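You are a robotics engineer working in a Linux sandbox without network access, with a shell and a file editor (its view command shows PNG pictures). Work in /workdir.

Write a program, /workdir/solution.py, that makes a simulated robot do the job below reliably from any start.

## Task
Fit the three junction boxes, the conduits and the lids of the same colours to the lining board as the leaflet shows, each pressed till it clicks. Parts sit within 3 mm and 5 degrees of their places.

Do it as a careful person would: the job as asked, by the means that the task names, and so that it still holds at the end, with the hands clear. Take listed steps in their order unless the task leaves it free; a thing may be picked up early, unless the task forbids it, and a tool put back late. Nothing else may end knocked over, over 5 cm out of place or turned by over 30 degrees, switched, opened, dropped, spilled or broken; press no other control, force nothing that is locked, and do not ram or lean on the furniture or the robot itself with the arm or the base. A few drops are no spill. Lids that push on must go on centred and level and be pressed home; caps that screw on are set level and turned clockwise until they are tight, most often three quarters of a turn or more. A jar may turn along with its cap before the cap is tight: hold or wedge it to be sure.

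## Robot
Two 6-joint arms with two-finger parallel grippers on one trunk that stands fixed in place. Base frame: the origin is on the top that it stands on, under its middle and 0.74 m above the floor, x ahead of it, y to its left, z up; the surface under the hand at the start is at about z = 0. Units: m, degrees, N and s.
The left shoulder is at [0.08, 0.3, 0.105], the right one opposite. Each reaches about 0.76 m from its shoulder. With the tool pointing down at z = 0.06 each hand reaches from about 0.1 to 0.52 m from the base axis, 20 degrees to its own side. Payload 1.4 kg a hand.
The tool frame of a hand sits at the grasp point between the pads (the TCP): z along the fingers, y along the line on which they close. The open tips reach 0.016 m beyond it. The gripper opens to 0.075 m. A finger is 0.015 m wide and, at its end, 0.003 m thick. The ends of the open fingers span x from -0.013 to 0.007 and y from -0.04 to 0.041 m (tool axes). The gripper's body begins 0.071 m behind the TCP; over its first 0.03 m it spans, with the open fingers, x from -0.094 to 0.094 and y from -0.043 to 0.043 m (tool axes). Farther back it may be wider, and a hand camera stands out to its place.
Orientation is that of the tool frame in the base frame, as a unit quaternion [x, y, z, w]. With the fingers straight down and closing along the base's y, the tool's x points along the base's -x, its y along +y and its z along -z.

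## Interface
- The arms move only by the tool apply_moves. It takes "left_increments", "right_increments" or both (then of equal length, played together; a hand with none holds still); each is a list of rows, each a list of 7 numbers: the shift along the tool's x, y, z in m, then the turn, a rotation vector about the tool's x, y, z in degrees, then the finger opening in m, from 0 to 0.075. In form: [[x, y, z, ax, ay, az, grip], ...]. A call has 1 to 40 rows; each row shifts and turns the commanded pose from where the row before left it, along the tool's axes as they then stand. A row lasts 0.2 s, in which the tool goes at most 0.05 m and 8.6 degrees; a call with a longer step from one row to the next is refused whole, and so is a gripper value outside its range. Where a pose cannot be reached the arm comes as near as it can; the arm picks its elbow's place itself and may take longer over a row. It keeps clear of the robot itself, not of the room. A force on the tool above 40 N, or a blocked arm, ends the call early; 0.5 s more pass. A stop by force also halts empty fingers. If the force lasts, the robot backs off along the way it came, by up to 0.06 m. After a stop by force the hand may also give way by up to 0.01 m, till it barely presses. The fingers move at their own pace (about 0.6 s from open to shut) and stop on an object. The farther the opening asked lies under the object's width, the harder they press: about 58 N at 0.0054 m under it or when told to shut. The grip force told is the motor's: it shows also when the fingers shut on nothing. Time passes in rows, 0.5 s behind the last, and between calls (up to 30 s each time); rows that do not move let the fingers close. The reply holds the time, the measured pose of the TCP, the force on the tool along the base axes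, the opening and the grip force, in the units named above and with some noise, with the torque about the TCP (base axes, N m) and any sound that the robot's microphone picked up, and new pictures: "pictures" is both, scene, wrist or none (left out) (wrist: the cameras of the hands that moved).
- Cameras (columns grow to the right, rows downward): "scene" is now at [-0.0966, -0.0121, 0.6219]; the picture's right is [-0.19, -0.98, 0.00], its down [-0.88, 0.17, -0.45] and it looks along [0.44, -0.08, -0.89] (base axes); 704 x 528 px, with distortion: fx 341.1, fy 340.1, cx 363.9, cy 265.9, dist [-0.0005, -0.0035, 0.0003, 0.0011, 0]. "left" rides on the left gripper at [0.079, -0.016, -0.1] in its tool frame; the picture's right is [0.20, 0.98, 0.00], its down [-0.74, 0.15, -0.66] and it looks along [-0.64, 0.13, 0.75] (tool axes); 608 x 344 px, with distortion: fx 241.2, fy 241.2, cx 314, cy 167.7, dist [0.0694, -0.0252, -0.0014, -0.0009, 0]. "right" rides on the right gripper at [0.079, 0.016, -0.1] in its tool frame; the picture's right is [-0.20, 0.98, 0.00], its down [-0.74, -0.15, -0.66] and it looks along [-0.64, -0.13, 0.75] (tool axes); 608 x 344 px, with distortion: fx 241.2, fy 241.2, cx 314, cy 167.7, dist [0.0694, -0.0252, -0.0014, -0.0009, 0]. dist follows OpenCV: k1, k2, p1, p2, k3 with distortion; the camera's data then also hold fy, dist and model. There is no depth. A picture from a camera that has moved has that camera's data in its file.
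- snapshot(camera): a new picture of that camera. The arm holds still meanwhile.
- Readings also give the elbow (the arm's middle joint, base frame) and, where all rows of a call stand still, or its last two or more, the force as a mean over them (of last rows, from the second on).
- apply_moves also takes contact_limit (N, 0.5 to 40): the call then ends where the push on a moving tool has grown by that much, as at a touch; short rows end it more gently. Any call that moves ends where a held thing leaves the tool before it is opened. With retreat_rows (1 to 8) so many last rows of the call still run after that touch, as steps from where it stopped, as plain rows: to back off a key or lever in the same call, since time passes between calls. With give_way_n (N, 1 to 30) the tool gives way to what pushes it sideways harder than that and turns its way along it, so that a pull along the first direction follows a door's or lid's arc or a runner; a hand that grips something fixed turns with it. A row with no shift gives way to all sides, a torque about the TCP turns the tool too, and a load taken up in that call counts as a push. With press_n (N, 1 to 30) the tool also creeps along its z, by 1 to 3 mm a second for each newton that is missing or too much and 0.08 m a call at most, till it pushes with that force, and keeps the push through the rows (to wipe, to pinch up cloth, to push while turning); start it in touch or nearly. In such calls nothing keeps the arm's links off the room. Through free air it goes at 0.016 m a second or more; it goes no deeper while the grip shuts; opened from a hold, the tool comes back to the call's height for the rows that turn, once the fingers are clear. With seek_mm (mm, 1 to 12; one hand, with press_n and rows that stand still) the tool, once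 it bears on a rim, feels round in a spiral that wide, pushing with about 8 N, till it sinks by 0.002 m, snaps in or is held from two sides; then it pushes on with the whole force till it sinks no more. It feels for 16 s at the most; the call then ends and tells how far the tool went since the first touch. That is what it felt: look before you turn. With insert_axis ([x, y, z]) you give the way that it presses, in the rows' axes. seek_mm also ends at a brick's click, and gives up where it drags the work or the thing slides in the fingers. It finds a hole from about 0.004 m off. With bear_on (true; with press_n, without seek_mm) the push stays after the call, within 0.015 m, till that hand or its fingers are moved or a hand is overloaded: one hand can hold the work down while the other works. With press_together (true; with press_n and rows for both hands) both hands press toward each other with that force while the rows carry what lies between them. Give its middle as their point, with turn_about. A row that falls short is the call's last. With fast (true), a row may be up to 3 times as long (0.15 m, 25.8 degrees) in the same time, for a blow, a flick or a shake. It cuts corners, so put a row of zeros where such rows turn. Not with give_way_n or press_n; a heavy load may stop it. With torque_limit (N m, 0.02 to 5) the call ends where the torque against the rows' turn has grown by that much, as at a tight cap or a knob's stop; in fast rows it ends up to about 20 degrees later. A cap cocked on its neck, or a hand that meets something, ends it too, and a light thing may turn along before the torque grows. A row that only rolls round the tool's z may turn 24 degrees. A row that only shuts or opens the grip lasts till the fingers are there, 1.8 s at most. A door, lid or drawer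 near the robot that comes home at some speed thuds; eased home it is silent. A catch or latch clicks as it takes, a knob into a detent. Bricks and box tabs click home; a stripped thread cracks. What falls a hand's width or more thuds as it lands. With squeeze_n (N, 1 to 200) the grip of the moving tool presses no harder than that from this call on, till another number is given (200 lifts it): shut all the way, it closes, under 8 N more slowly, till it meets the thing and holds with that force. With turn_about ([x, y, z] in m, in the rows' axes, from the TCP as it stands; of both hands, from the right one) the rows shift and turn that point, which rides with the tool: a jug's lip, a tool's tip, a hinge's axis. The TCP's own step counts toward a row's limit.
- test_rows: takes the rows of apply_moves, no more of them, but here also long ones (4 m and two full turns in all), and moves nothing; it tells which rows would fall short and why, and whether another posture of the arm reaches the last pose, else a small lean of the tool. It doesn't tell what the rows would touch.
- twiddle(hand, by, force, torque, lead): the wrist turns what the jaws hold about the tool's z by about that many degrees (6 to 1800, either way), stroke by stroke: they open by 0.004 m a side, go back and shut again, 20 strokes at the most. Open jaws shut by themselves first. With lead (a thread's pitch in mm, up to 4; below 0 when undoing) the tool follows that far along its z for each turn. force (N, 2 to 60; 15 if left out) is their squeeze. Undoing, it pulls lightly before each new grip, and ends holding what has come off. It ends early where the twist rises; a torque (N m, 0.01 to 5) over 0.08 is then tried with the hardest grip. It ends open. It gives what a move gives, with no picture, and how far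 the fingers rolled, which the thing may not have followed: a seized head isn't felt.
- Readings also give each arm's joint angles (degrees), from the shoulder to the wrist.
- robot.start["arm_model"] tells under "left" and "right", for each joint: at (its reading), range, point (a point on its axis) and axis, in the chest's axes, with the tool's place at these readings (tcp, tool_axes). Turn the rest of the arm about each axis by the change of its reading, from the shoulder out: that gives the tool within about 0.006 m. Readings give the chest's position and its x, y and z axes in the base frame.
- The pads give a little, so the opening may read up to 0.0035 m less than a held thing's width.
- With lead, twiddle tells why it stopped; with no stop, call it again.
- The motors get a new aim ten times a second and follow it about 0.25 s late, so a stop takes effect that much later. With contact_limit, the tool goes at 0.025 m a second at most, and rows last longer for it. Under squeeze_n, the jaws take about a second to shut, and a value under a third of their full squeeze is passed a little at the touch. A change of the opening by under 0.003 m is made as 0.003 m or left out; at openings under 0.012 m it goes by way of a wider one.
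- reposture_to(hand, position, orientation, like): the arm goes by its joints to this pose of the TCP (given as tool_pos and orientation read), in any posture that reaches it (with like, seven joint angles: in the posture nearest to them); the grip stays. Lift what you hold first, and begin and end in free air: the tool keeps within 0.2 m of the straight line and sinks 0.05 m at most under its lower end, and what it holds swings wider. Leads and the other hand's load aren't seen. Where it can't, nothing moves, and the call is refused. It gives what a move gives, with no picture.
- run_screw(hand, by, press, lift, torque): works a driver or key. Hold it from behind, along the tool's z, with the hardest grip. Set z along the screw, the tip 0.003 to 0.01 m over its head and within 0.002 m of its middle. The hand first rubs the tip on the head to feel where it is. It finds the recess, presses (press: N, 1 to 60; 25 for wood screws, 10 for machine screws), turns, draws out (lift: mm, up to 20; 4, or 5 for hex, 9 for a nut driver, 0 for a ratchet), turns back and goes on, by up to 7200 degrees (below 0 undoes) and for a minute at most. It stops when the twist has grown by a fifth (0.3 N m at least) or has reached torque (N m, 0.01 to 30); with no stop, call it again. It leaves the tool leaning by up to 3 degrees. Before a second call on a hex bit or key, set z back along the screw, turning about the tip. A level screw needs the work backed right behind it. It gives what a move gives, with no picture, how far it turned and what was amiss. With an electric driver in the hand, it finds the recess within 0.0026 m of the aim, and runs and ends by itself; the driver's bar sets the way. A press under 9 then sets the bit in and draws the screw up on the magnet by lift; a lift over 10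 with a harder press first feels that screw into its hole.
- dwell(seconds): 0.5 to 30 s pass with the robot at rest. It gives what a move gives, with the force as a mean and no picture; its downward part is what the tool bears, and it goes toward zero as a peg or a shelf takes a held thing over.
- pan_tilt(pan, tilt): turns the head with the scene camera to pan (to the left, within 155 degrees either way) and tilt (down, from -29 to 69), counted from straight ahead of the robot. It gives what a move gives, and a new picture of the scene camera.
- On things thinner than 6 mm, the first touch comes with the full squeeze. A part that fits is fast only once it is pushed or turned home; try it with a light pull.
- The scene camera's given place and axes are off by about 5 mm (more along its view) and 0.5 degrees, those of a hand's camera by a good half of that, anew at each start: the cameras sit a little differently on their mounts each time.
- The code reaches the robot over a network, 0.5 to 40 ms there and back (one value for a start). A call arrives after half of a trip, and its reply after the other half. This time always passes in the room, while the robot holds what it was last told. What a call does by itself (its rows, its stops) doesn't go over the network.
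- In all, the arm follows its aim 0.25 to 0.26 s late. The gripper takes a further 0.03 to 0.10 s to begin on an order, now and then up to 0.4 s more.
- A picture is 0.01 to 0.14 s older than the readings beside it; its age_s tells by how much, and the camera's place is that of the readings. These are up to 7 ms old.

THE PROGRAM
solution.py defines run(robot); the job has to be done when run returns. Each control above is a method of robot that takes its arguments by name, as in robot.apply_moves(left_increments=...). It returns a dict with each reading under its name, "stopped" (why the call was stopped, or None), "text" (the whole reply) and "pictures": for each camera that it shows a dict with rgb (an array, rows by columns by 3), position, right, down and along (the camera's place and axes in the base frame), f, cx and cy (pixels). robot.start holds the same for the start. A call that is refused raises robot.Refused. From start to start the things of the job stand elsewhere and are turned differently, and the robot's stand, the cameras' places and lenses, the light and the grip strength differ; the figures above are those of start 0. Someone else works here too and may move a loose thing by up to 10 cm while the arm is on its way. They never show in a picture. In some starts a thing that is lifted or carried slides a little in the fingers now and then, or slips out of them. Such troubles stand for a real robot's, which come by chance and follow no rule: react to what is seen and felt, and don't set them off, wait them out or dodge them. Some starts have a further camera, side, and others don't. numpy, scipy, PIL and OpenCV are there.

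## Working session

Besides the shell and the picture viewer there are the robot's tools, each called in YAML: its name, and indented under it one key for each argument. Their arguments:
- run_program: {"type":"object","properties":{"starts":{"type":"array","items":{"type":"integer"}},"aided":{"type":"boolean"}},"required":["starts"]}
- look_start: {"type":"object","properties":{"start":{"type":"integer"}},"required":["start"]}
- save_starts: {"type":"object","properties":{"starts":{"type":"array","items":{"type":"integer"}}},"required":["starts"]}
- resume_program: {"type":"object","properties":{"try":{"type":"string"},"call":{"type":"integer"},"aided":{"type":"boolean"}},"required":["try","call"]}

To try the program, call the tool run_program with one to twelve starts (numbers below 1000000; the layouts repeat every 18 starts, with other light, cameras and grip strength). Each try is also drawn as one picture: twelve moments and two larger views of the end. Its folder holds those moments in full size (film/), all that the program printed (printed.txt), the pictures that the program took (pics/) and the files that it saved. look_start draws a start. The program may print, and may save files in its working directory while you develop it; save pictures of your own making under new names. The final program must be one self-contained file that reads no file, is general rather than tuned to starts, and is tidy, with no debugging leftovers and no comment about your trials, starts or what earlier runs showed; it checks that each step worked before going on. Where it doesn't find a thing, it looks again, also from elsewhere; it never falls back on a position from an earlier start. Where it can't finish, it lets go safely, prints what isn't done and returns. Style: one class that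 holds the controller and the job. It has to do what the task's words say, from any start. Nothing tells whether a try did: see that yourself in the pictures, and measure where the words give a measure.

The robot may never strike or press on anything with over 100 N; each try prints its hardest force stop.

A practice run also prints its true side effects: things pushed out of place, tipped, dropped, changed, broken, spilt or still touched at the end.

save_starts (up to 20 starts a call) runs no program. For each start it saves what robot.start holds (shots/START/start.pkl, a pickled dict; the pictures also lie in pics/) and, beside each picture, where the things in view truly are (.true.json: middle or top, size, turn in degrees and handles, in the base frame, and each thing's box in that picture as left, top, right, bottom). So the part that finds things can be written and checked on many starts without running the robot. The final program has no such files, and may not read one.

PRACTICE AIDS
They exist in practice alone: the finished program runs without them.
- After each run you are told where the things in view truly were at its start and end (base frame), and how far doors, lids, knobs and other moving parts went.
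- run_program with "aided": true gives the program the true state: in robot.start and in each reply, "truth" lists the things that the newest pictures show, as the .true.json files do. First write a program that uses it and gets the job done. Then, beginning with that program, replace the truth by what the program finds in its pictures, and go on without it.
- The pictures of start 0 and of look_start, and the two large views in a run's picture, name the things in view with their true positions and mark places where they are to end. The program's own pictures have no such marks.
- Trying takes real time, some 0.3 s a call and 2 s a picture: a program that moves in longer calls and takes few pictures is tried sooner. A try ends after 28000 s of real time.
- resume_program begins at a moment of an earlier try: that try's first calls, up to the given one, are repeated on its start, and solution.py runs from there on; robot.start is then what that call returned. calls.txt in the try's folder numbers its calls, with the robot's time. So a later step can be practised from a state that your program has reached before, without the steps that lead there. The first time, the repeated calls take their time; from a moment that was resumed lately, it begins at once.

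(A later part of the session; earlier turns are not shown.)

View /workdir/view/a.png

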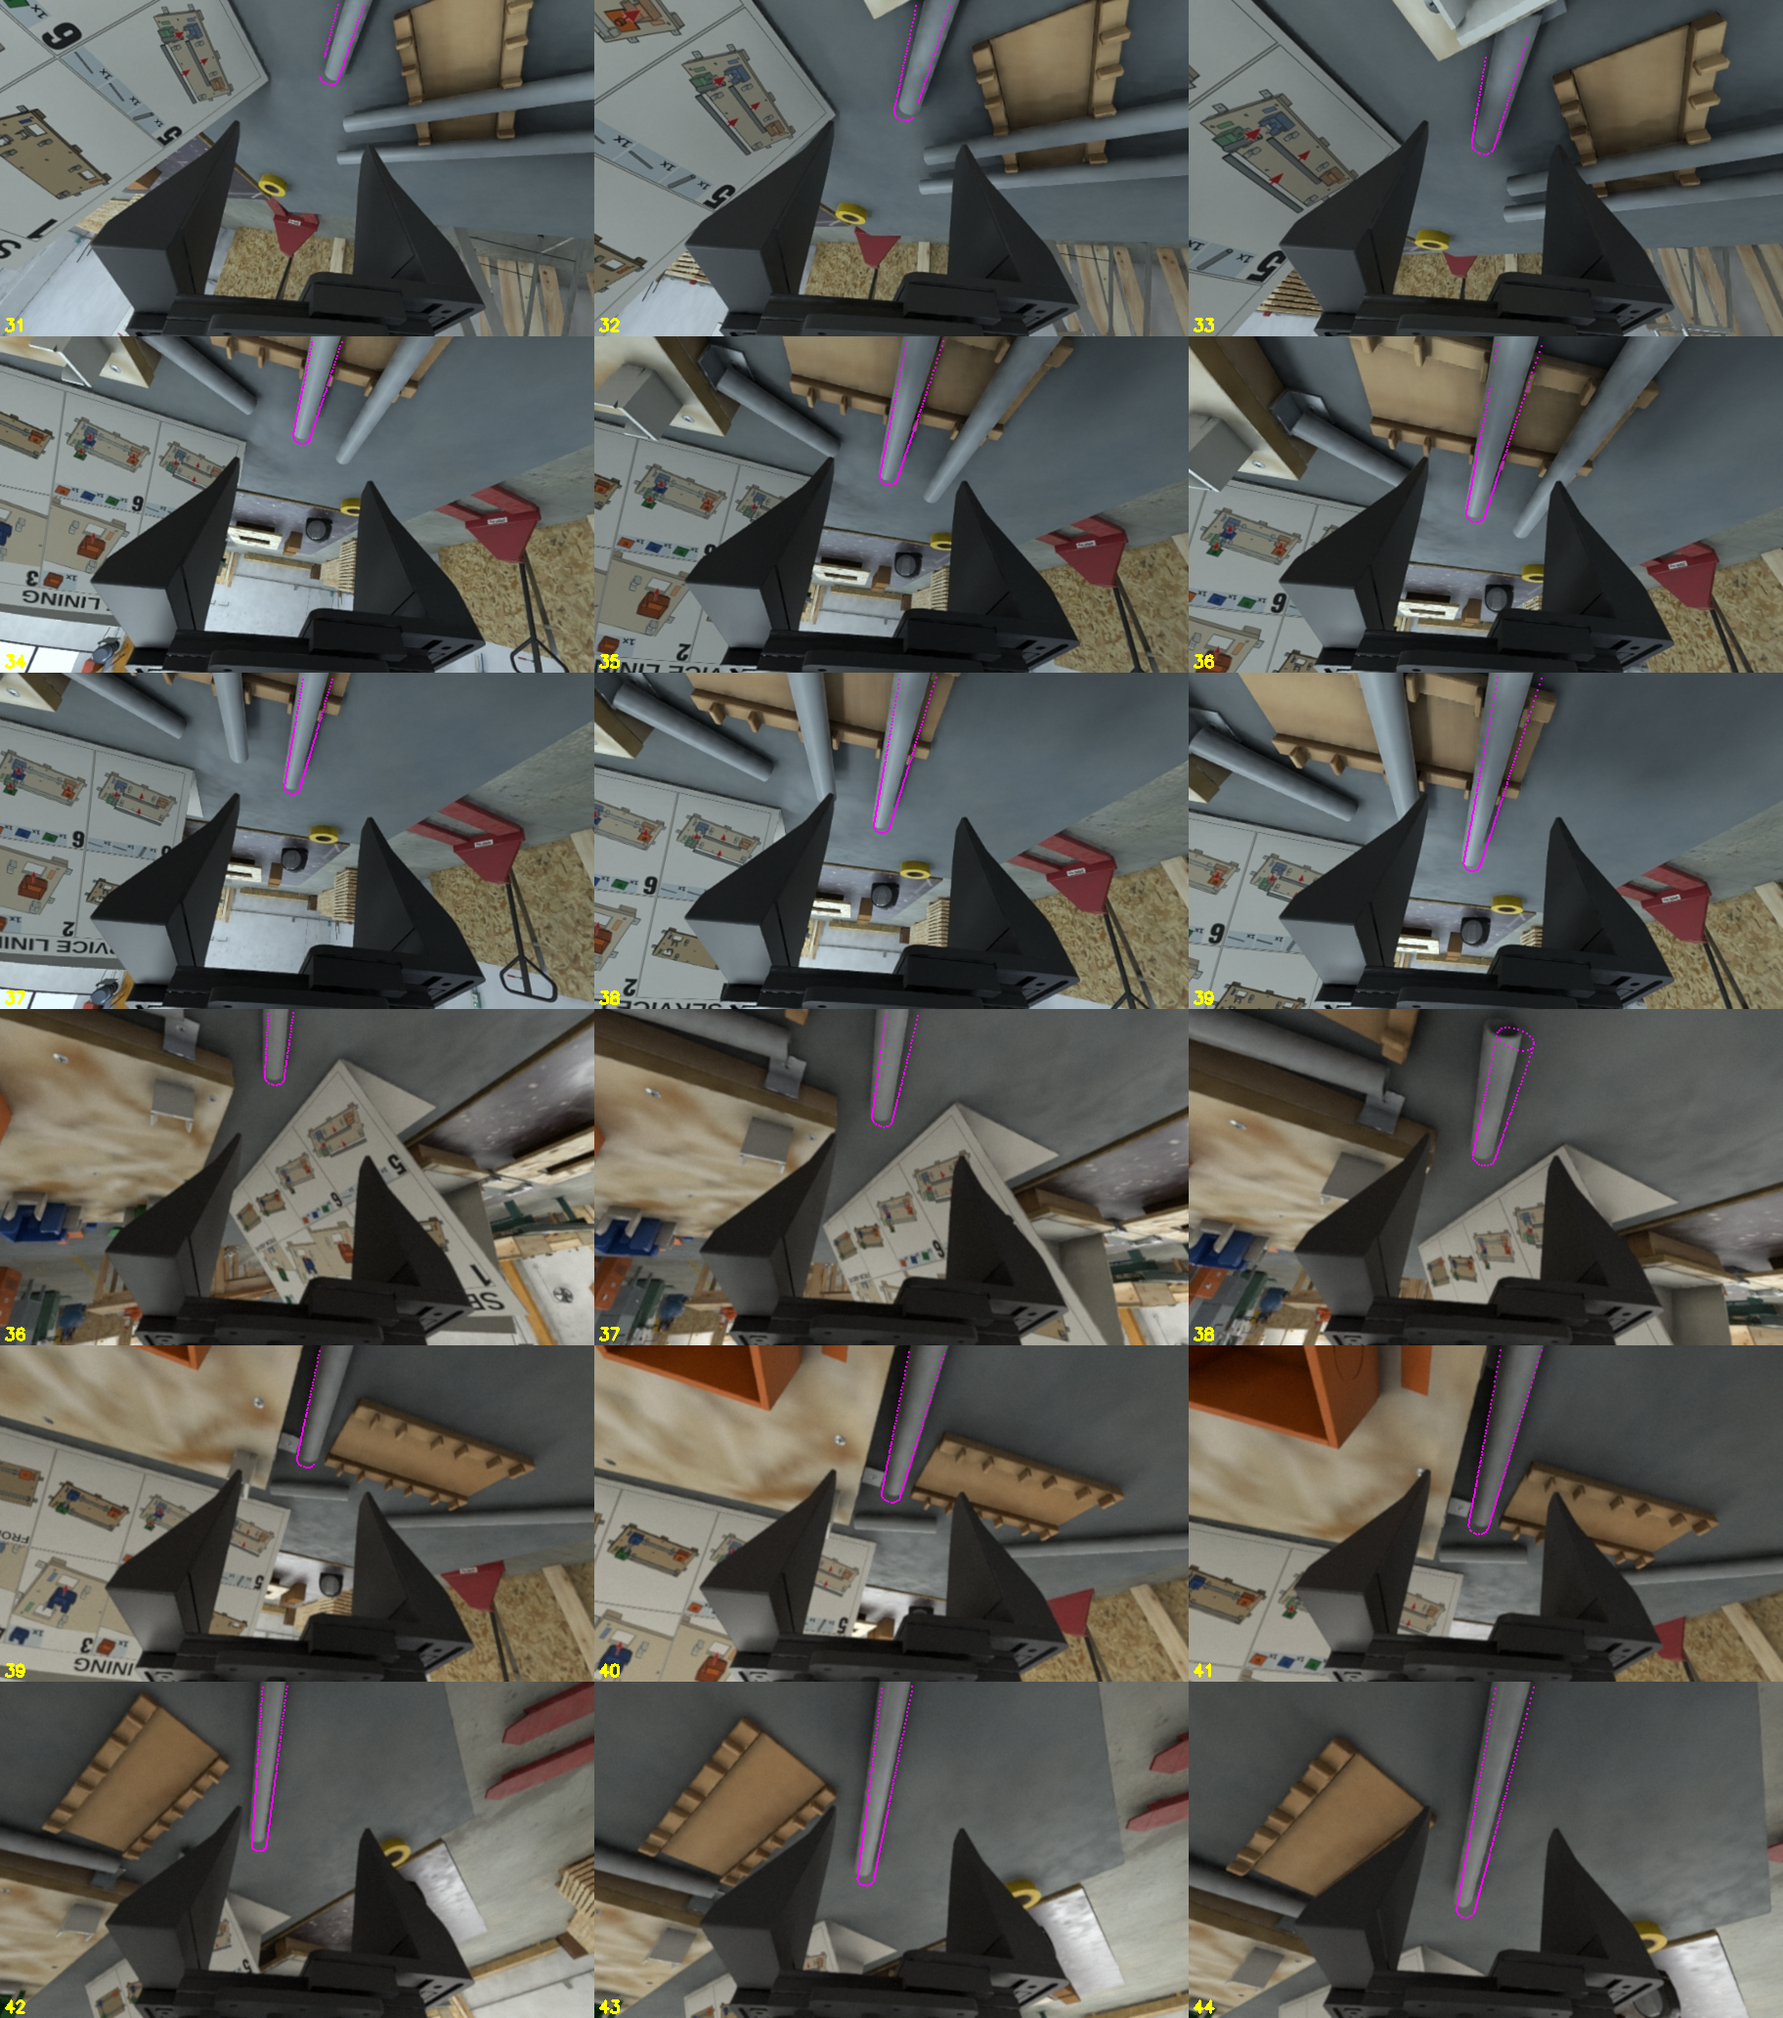

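```bash
cd /workdir && ls src dev runs | head -120 && wc -l src/*.py && cat mk && cat src/a_geometry.py src/b_models.py
```

```text
dev:
ba.py
base.py
boards.pkl
bp.pkl
bp2.pkl
e1.py
e2.py
e3.py
e4.py
e5.py
kin0.py
lib.py
log.txt
mod.py
mont.py
ov.py
r1.py
r2.py
t1.py
t10.py
t11.py
t12.py
t13.py
t14.py
t15.py
t16.py
t17.py
t18.py
t19.py
t2.py
t20.py
t21.py
t22.py
t23.py
t24.py
t25.py
t26.py
t27.py
t28.py
t29.py
t3.py
t30.py
t31.py
t32.py
t33.py
t4.py
t5.py
t6.py
t7.py
t8.py
t9.py
vis.py
z_dev.py

runs:
002_start16
003_start16
004_start16
005_start16
006_start16
006_start3
007_start16
008_start16
009_start16
010_start18
010_start19
010_start20
010_start21
010_start22
010_start23
010_start24
010_start25
010_start26
011_start27
011_start28
011_start29
011_start30
011_start31
011_start32
011_start33
011_start34
011_start35
012_start19
012_start31
013_start31
014_start19
014_start21
014_start23
014_start27
014_start31
014_start34
015_start27
016_start27
017_start27
018_start27
019_start27
020_start27

src:
a_geometry.py
b_models.py
c_vision.py
d_head.py
e_survey.py
f_motion.py
g_plan.py
h_handle.py
  134 src/a_geometry.py
  190 src/b_models.py
  223 src/c_vision.py
  152 src/d_head.py
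  146 src/e_survey.py
  132 src/f_motion.py
   62 src/g_plan.py
  107 src/h_handle.py
 1146 total
#!/bin/bash
cd /workdir; cat src/[a-y]_*.py dev/z_dev.py dev/$1.py > solution.py; python3 -m py_compile solution.py
"""Fit the junction boxes, conduits and lids to the lining board.

Lengths are in metres and angles in degrees, except in the shape models, which are in
millimetres. Poses are 4x4 matrices; most helpers also take stacks of them.
"""
from functools import lru_cache, partial
from types import SimpleNamespace

import cv2
import numpy as np
from scipy.spatial import ConvexHull
from scipy.spatial.transform import Rotation

# ---------------------------------------------------------------- poses

inv = np.linalg.inv
norm = partial(np.linalg.norm, axis=-1)


def shift(x=0.0, y=0.0, z=0.0):
    offset = np.stack(np.broadcast_arrays(x, y, z), -1)
    pose = np.zeros(offset.shape[:-1] + (4, 4)) + np.eye(4)
    pose[..., :3, 3] = offset
    return pose


def turn(axis, degrees):
    angle, i, j = np.radians(degrees), (axis + 1) % 3, (axis + 2) % 3
    pose = np.zeros(np.shape(angle) + (4, 4)) + np.eye(4)
    pose[..., i, i] = pose[..., j, j] = np.cos(angle)
    pose[..., j, i], pose[..., i, j] = np.sin(angle), -np.sin(angle)
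    return pose


rx, ry, rz = (partial(turn, axis) for axis in range(3))


def twist(step):
    """The pose of a shift followed by a rotation vector (radians)."""
    step = np.asarray(step, float)
    pose = shift(step[..., 0], step[..., 1], step[..., 2])
    pose[..., :3, :3] = Rotation.from_rotvec(step[..., 3:]).as_matrix()
    return pose


def between(a, b):
    """The twist, in the axes of a, that leads from pose a to pose b."""
    step = inv(a) @ b
    return np.concatenate([step[..., :3, 3], Rotation.from_matrix(step[..., :3, :3]).as_rotvec()], -1)


def apart(a, b):
    """Distance and angle between two poses."""
    step = between(a, b)
    return norm(step[..., :3]), np.degrees(norm(step[..., 3:]))


def move(pose, points):
    return points @ pose[..., :3, :3].swapaxes(-1, -2) + pose[..., None, :3, 3]


def spread(millimetres, degrees):
    """Covariance of a twist with these standard deviations."""
    return np.diag(np.r_[np.ones(3) * millimetres / 1000, np.radians(np.ones(3) * degrees)] ** 2)


def carried(doubt, frame):
    """A twist covariance given in `frame` (a pose in some body), as it shows at the body's origin."""
    slopes = between(np.eye(4), frame @ twist(1e-5 * np.eye(6)) @ inv(frame)).T / 1e-5
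    return slopes @ doubt @ slopes.T


def ramp(value, low, high):
    return np.clip((value - low) / (high - low), 0, 1)


# ---------------------------------------------------------------- arms
# Joints: azimuth, shoulder, elbow, wrist pitch, wrist side tilt, roll.

SIDE = {'left': 1.0, 'right': -1.0}
DOWN = np.diag([-1.0, 1.0, -1.0, 1.0])
UPPER_ARM, FOREARM, WRIST, HAND = 0.264, (0.245, 0.0, 0.06), 0.074, (-0.044, 0.0, -0.1663)
LOWEST = np.array([-140.0, -80, 28, -82, -80, -112])
HIGHEST = np.array([140.0, 110, 168, 83, 80, 112])


def links(hand, joints):
    """Frames of the shoulder, elbow, both wrist joints and the tool."""
    q = np.moveaxis(np.asarray(joints, float), -1, 0)
    shoulder = shift(0.06, 0.3 * SIDE[hand], 0.105) @ rz(q[0]) @ shift(0.02) @ ry(q[1])
    elbow = shoulder @ shift(z=UPPER_ARM) @ ry(q[2] - 90)
    pitch = elbow @ shift(*FOREARM) @ ry(q[3] - 90)
    side = pitch @ shift(z=-WRIST) @ rx(q[4])
    return shoulder, elbow, pitch, side, side @ rz(q[5]) @ shift(*HAND) @ DOWN


def forward(hand, joints):
    return links(hand, joints)[-1]


def inverse(hand, tool):
    """Elbow-up joint angles of a tool pose; NaN where it is out of reach."""
    x, y, z = np.moveaxis((tool @ shift(*HAND))[..., :3, 3] - (0.06, 0.3 * SIDE[hand], 0.105), -1, 0)
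    azimuth = np.degrees(np.arctan2(y, x))
    along = (rz(-azimuth) @ tool)[..., :3, 2]
    side, lean = np.degrees(np.arcsin(np.clip(along[..., 1], -1, 1))), np.arctan2(along[..., 0], -along[..., 2])
    out, up = np.hypot(x, y) - WRIST * np.sin(lean) - 0.02, z + WRIST * np.cos(lean)
    span = np.hypot(out, up)
    cosine = (UPPER_ARM ** 2 + span ** 2 - norm(FOREARM) ** 2) / (2 * UPPER_ARM * span)
    shoulder = np.arctan2(out, up) - np.arccos(np.where(abs(cosine) < 0.995, cosine, np.nan))
    forearm = np.arctan2(out - UPPER_ARM * np.sin(shoulder), up - UPPER_ARM * np.cos(shoulder))
    forearm = np.degrees(forearm + np.arctan2(FOREARM[2], FOREARM[0]))
    shoulder, lean = np.degrees(shoulder), np.degrees(lean)
    rest = rx(-side) @ ry(lean) @ rz(-azimuth) @ tool @ DOWN
    roll = np.degrees(np.arctan2(rest[..., 1, 0], rest[..., 0, 0]))
    return np.stack([azimuth, shoulder, forearm - shoulder, 180 - lean - forearm, side, roll], -1)


def arm_spheres(hand, joints):
    """Centres of spheres that cover the forearm and the wrist."""
    _, elbow, pitch, side, _ = (frame[..., :3, 3] for frame in links(hand, joints))
    return np.stack([side, *np.linspace(pitch, elbow, 6)], -2)


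def raised(joints, degrees):
    """The same posture with the whole arm swung up at the shoulder."""
    return joints - np.multiply.outer(degrees, (0, 1, 0, 0, 0, 0))


def slack(joints):
    """Degrees left to the nearest joint limit."""
    return np.nan_to_num(np.minimum(joints - LOWEST, HIGHEST - joints), nan=-99).min(-1)


# ---------------------------------------------------------------- shapes
# A model is a union of convex solids, each given by its corners and its material.

ORANGE, BLUE, GREEN, WOOD, DARK, PALE, METAL, BACKGROUND = range(8)
COLOURS = {ORANGE: 'orange', BLUE: 'blue', GREEN: 'green'}
TABLE = ((-0.05, 0.74), (-0.9, 0.92))
BOARD_TOP = 0.040
HOLES = {ORANGE: (-70, 130), BLUE: (-70, -130), GREEN: (70, -130)}
NOTCHES = {ORANGE: (270,), BLUE: (0, 90), GREEN: (90, 180)}
CLIPS = ((-70, 75, 0), (-70, -75, 0), (70, -75, 0), (70, 173.5, 0), (-33, -130, 90), (33, -130, 90))
# Length, middle and heading of each conduit on the board.
CONDUITS = {'short': (104, 0, -130, 0), 'medium': (224, -70, 0, 90), 'long': (292, 70, 34, 90)}
# Sections of a finger: z, front x, back x, thickness.
FINGER = np.array([(15, 6, -4.6, 2.7), (3, 6.4, -15, 3.8), (-22, 8.8, -32, 8), (-44, 9.2, -53, 17), (-60, 8.3, -86, 28)])


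def block(x0, x1, y0, y1, z0, z1):
    return np.array([(x, y, z) for x in (x0, x1) for y in (y0, y1) for z in (z0, z1)], float)


def square(half, z0, z1):
    return block(-half, half, -half, half, z0, z1)


def cylinder(radius, z0, z1):
    angles = np.arange(24) * np.pi / 12
    return np.array([(radius * np.cos(a), radius * np.sin(a), z) for a in angles for z in (z0, z1)])


def build(solids, spacing=2.5):
    """Face planes for ray casting, points along the edges, and bounding boxes."""
    planes, counts, edges = [], [], []
    for corners, _ in solids:
        hull = ConvexHull(corners)
        faces = hull.equations
        distinct = faces[np.unique(faces.round(4) + 0.0, axis=0, return_index=True)[1]]
        planes.append(distinct * (1, 1, 1, 0.001))
        counts.append(len(distinct))
        for i, triangle in enumerate(hull.simplices):
            for corner, j in enumerate(hull.neighbors[i]):
                if j > i and faces[i, :3] @ faces[j, :3] < 0.9999:
                    a, b = corners[np.delete(triangle, corner)]
                    count = max(1, round(norm(b - a) / spacing))
                    edges += [((a + (b - a) * (k + 0.5) / count) / 1000, (b - a) / norm(b - a), faces[i, :3], faces[j, :3])
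                              for k in range(count)]
    points, tangents, left, right = np.array(edges).swapaxes(0, 1)
    return SimpleNamespace(
        planes=np.vstack(planes), first=np.cumsum(counts) - counts, owner=np.repeat(np.arange(len(solids)), counts),
        materials=np.array([material for _, material in solids]), points=points, tangents=tangents, left=left, right=right,
        corners=np.vstack([corners for corners, _ in solids]) / 1000,
        bounds=np.array([(corners.min(0), corners.max(0)) for corners, _ in solids]) / 1000)


def board_model():
    """Origin: middle of the top face."""
    half, solids = 24.2, []
    for x, holes in ((-70, (-130, 130)), (70, (-130,))):
        cuts = [-200] + [y + side * half for y in holes for side in (-1, 1)] + [200]
        solids += [(block(x - half, x + half, y0, y1, -15, 0), WOOD) for y0, y1 in zip(cuts[::2], cuts[1::2])]
    solids += [(block(x0, x1, -200, 200, -15, 0), WOOD) for x0, x1 in ((-115, -70 - half), (half - 70, 70 - half), (70 + half, 115))]
    solids += [(block(-115, 115, y - 20, y + 20, -40, -15), WOOD) for y in (-180, 0, 180)]
    for colour, (x, y) in HOLES.items():
        solids.append((block(x - 20, x + 20, np.sign(y) * 167, np.sign(y) * 179, 0, 0.3), colour))
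    cheek = np.array([(x, y, z) for x, z in ((10.5, 0), (14.5, 0), (14.5, 34), (12.6, 34), (10.5, 29)) for y in (-7, 7)])
    for x, y, heading in CLIPS:
        place = shift(x, y) @ rz(heading)
        solids += [(move(place, corners), METAL) for corners in (block(-10.5, 10.5, -7, 7, 0, 12.5), cheek, cheek * (-1, 1, 1))]
    solids.append((block(55.5, 84.5, 180.5, 185.6, 0, 34), METAL))
    solids += [(block(x - 12, x + 12, 200 * side, 222 * side, -40, -37), METAL) for x in (-70, 70) for side in (-1, 1)]
    return build(solids)


def rack_model():
    solids = [block(-40, 40, -88, 88, 0, 3)]
    for x in (-34, 34):
        solids.append(block(x - 6, x + 6, -88, 88, 0, 12))
        solids += [block(x - 6, x + 6, y - 2.5, y + 2.5, 12, 23) for slot in (-56, 4, 66) for y in (slot - 13, slot + 13)]
    return build([(corners, WOOD) for corners in solids])


def leaflet_model():
    """The sheet leans back; it is cut into strips so that its bounding boxes hug it."""
    steps = np.linspace(0, 1, 13)
    strips = [np.array([(x, y, 265 * t) for t in pair for x in (142 * t - 92, 96) for y in (-211, 211)]) for pair in zip(steps, steps[1:])]
    return build([(corners, PALE) for corners in strips], 8)


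def box_model(colour):
    """Origin: where the body rests on the board. Each notch has a stop for its conduit behind it."""
    solids = [np.vstack([square(23.4, -9.5, 0), square(21, -12, 0)]), square(28, 0, 3)]
    cheek = np.array([(x, y, z) for x in (24.6, 28) for y, z in ((11, 0), (28, 0), (28, 41), (12.8, 41), (11, 37.6))])
    stop = np.vstack([block(14.4, 17.4, -4, 4, 0, 27), block(14.4, 15.4, -4, 4, 0, 31)])
    notched = [cheek, cheek * (1, -1, 1), block(24.6, 28, -11, 11, 0, 11.5), stop]
    for heading in (0, 90, 180, 270):
        wall = notched if heading in NOTCHES[colour] else [block(24.6, 28, -28, 28, 0, 41)]
        solids += [move(rz(heading), corners) for corners in wall]
    return build([(corners, colour) for corners in solids])


def lid_model(colour):
    """Origin: where the plate rests on the box."""
    return build([(corners, colour) for corners in (square(23.8, -5, 0), square(28, 0, 3), cylinder(7.8, 3, 23))])


def conduit_model(length):
    """Origin: the middle, with x along the axis."""
    return build([(move(ry(90), cylinder(10, -length / 2, length / 2)), PALE)])


def stand_model():
    """The arms' feet and shoulders and the camera mast, in the base frame."""
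    solids = [np.vstack([square(25, 0, 1), square(25, 449, 450) - (175, 0, 0)]), square(45, 0, 35)]
    for y in (-300, 300):
        solids += [block(15, 105, y - 45, y + 45, 0, 170), block(22, 98, y - 102, y + 102, 0, 8)]
    return build([(corners, DARK) for corners in solids], 50)


def finger_sections(gap):
    return np.array([[(front, 0, z), (front, thick, z), (0.7 * back + 0.3 * front, 0.8 * thick, z), (back, 0, z)]
                     for z, front, back, thick in FINGER]) + (0, gap / 2, 0)


@lru_cache(maxsize=None)
def finger_model(gap):
    rings = finger_sections(gap)
    return build([(np.vstack(pair) * (1, side, 1), DARK) for pair in zip(rings, rings[1:]) for side in (-1, 1)])


PALM = build([(block(-96, 7, -70, 70, -130, -60), DARK)], 50)
LINKS = [build([(corners, DARK)], 50) for corners in (
    square(42, -40, 300), block(-40, 270, -38, 38, -35, 95), square(42, -110, 35), square(42, -110, 0), block(-96, 100, -70, 70, -130, 15))]


def hand_spheres(hand, gap):
    """Centres and radii of spheres that cover a hand, in the tool's frame."""
    rings = finger_sections(1000 * gap)
    rings = np.vstack([np.linspace(a, b, 3, endpoint=False) for a, b in zip(rings, rings[1:])] + [rings[-1:]])
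    finger = np.concatenate([rings, (rings[:, 1:3] + rings[:, 2:]) / 2], 1).reshape(-1, 3)
    spheres = [(*point, 0) for point in np.vstack([finger, finger * (1, -1, 1)])]
    spheres += [(x, y, -84, 22) for x in (-76, -44, -12) for y in (-24, 0, 24)] + [(-44, 0, z, 33) for z in (-115, -145, -175)]
    spheres += [(79, -16 * SIDE[hand], -106, 20), (48, -10 * SIDE[hand], -108, 16), (18, 0, -108, 16)]
    return np.array(spheres) / 1000


def clearance(things, points, radii, most=0.03, table=True):
    """The least distance from each set of spheres to the table and to the things' bounding boxes."""
    radii = np.broadcast_to(radii, points.shape[:-1]).ravel()
    gaps = np.minimum(points[..., 2].ravel() - radii, most) if table else np.full(len(radii), most)
    for thing in things:
        local, (low, high) = move(inv(thing.pose), points.reshape(-1, 3)), thing.model.bounds.swapaxes(0, 1)
        near = np.flatnonzero(np.maximum(low.min(0) - local, local - high.max(0)).max(1) < gaps + radii)
        for a, b in zip(low, high):
            out = np.maximum(a - local[near], local[near] - b)
            gaps[near] = np.minimum(gaps[near], norm(np.maximum(out, 0)) + np.minimum(out.max(1), 0) - radii[near])
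    return gaps.reshape(points.shape[:-1]).min(-1)


def grasp_poses(floor, headings, tilts, places=(0,)):
    """Tool poses in a part's frame with the pads over `places` along x and the lowest fingertip corner at `floor`."""
    poses = []
    for turned in (rz(heading) @ ry(-tilt) @ DOWN for heading in headings for tilt in tilts):
        lowest = move(turned, finger_sections(0)[:, ::3].reshape(-1, 3))[:, 2].min()
        x, y, _ = move(turned, np.array([-1.5, 0, 10]))[0]
        poses += [shift((place - x) / 1000, -y / 1000, (floor - lowest) / 1000) @ turned for place in places]
    return np.array(poses)


def make_parts():
    """The parts in the leaflet's order. `alike` lists the turns that leave a part the same."""
    tilts, parts = np.arange(-24, 49, 8), []
    for colour, (x, y) in HOLES.items():
        parts.append(dict(name=COLOURS[colour] + ' box', kind='box', material=colour, model=box_model(colour), width=0.056,
                          seat=shift(x / 1000, y / 1000), rest=0.012, hover=0.052, entry=0.012, alike=rz([0]),
                          turns=rz([0, 90, 180, 270]), spin=0,
                          grasps=grasp_poses(3.5, (0, 90, 180, 270), tilts)))
    for name, (length, x, y, heading) in CONDUITS.items():
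        places = np.arange(-7, 8) * length / 20
        parts.append(dict(name=name + ' conduit', kind='conduit', material=PALE, model=conduit_model(length), width=0.020,
                          seat=shift(x / 1000, y / 1000, 0.0225) @ rz(heading), rest=0.010, hover=0.040, entry=0.018, length=length / 1000,
                          alike=(rz([[0], [180]]) @ rx(np.arange(-30, 31, 10))).reshape(-1, 4, 4),
                          turns=rz([0]), spin=0,
                          grasps=grasp_poses(-7, (0,), tilts[1:-1], places)))
    for colour, (x, y) in HOLES.items():
        parts.append(dict(name=COLOURS[colour] + ' lid', kind='lid', material=colour, model=lid_model(colour), width=0.0156,
                          seat=shift(x / 1000, y / 1000, 0.041), rest=0.005, hover=0.040, entry=0.005, alike=rz([0, 90, 180, 270]),
                          turns=rz([0]), spin=3,
                          grasps=grasp_poses(6, range(0, 90, 15), tilts)))
    return [SimpleNamespace(pose=None, doubt=None, holder=None, grasp=None, taken=None, fitted=False, **part) for part in parts]
```

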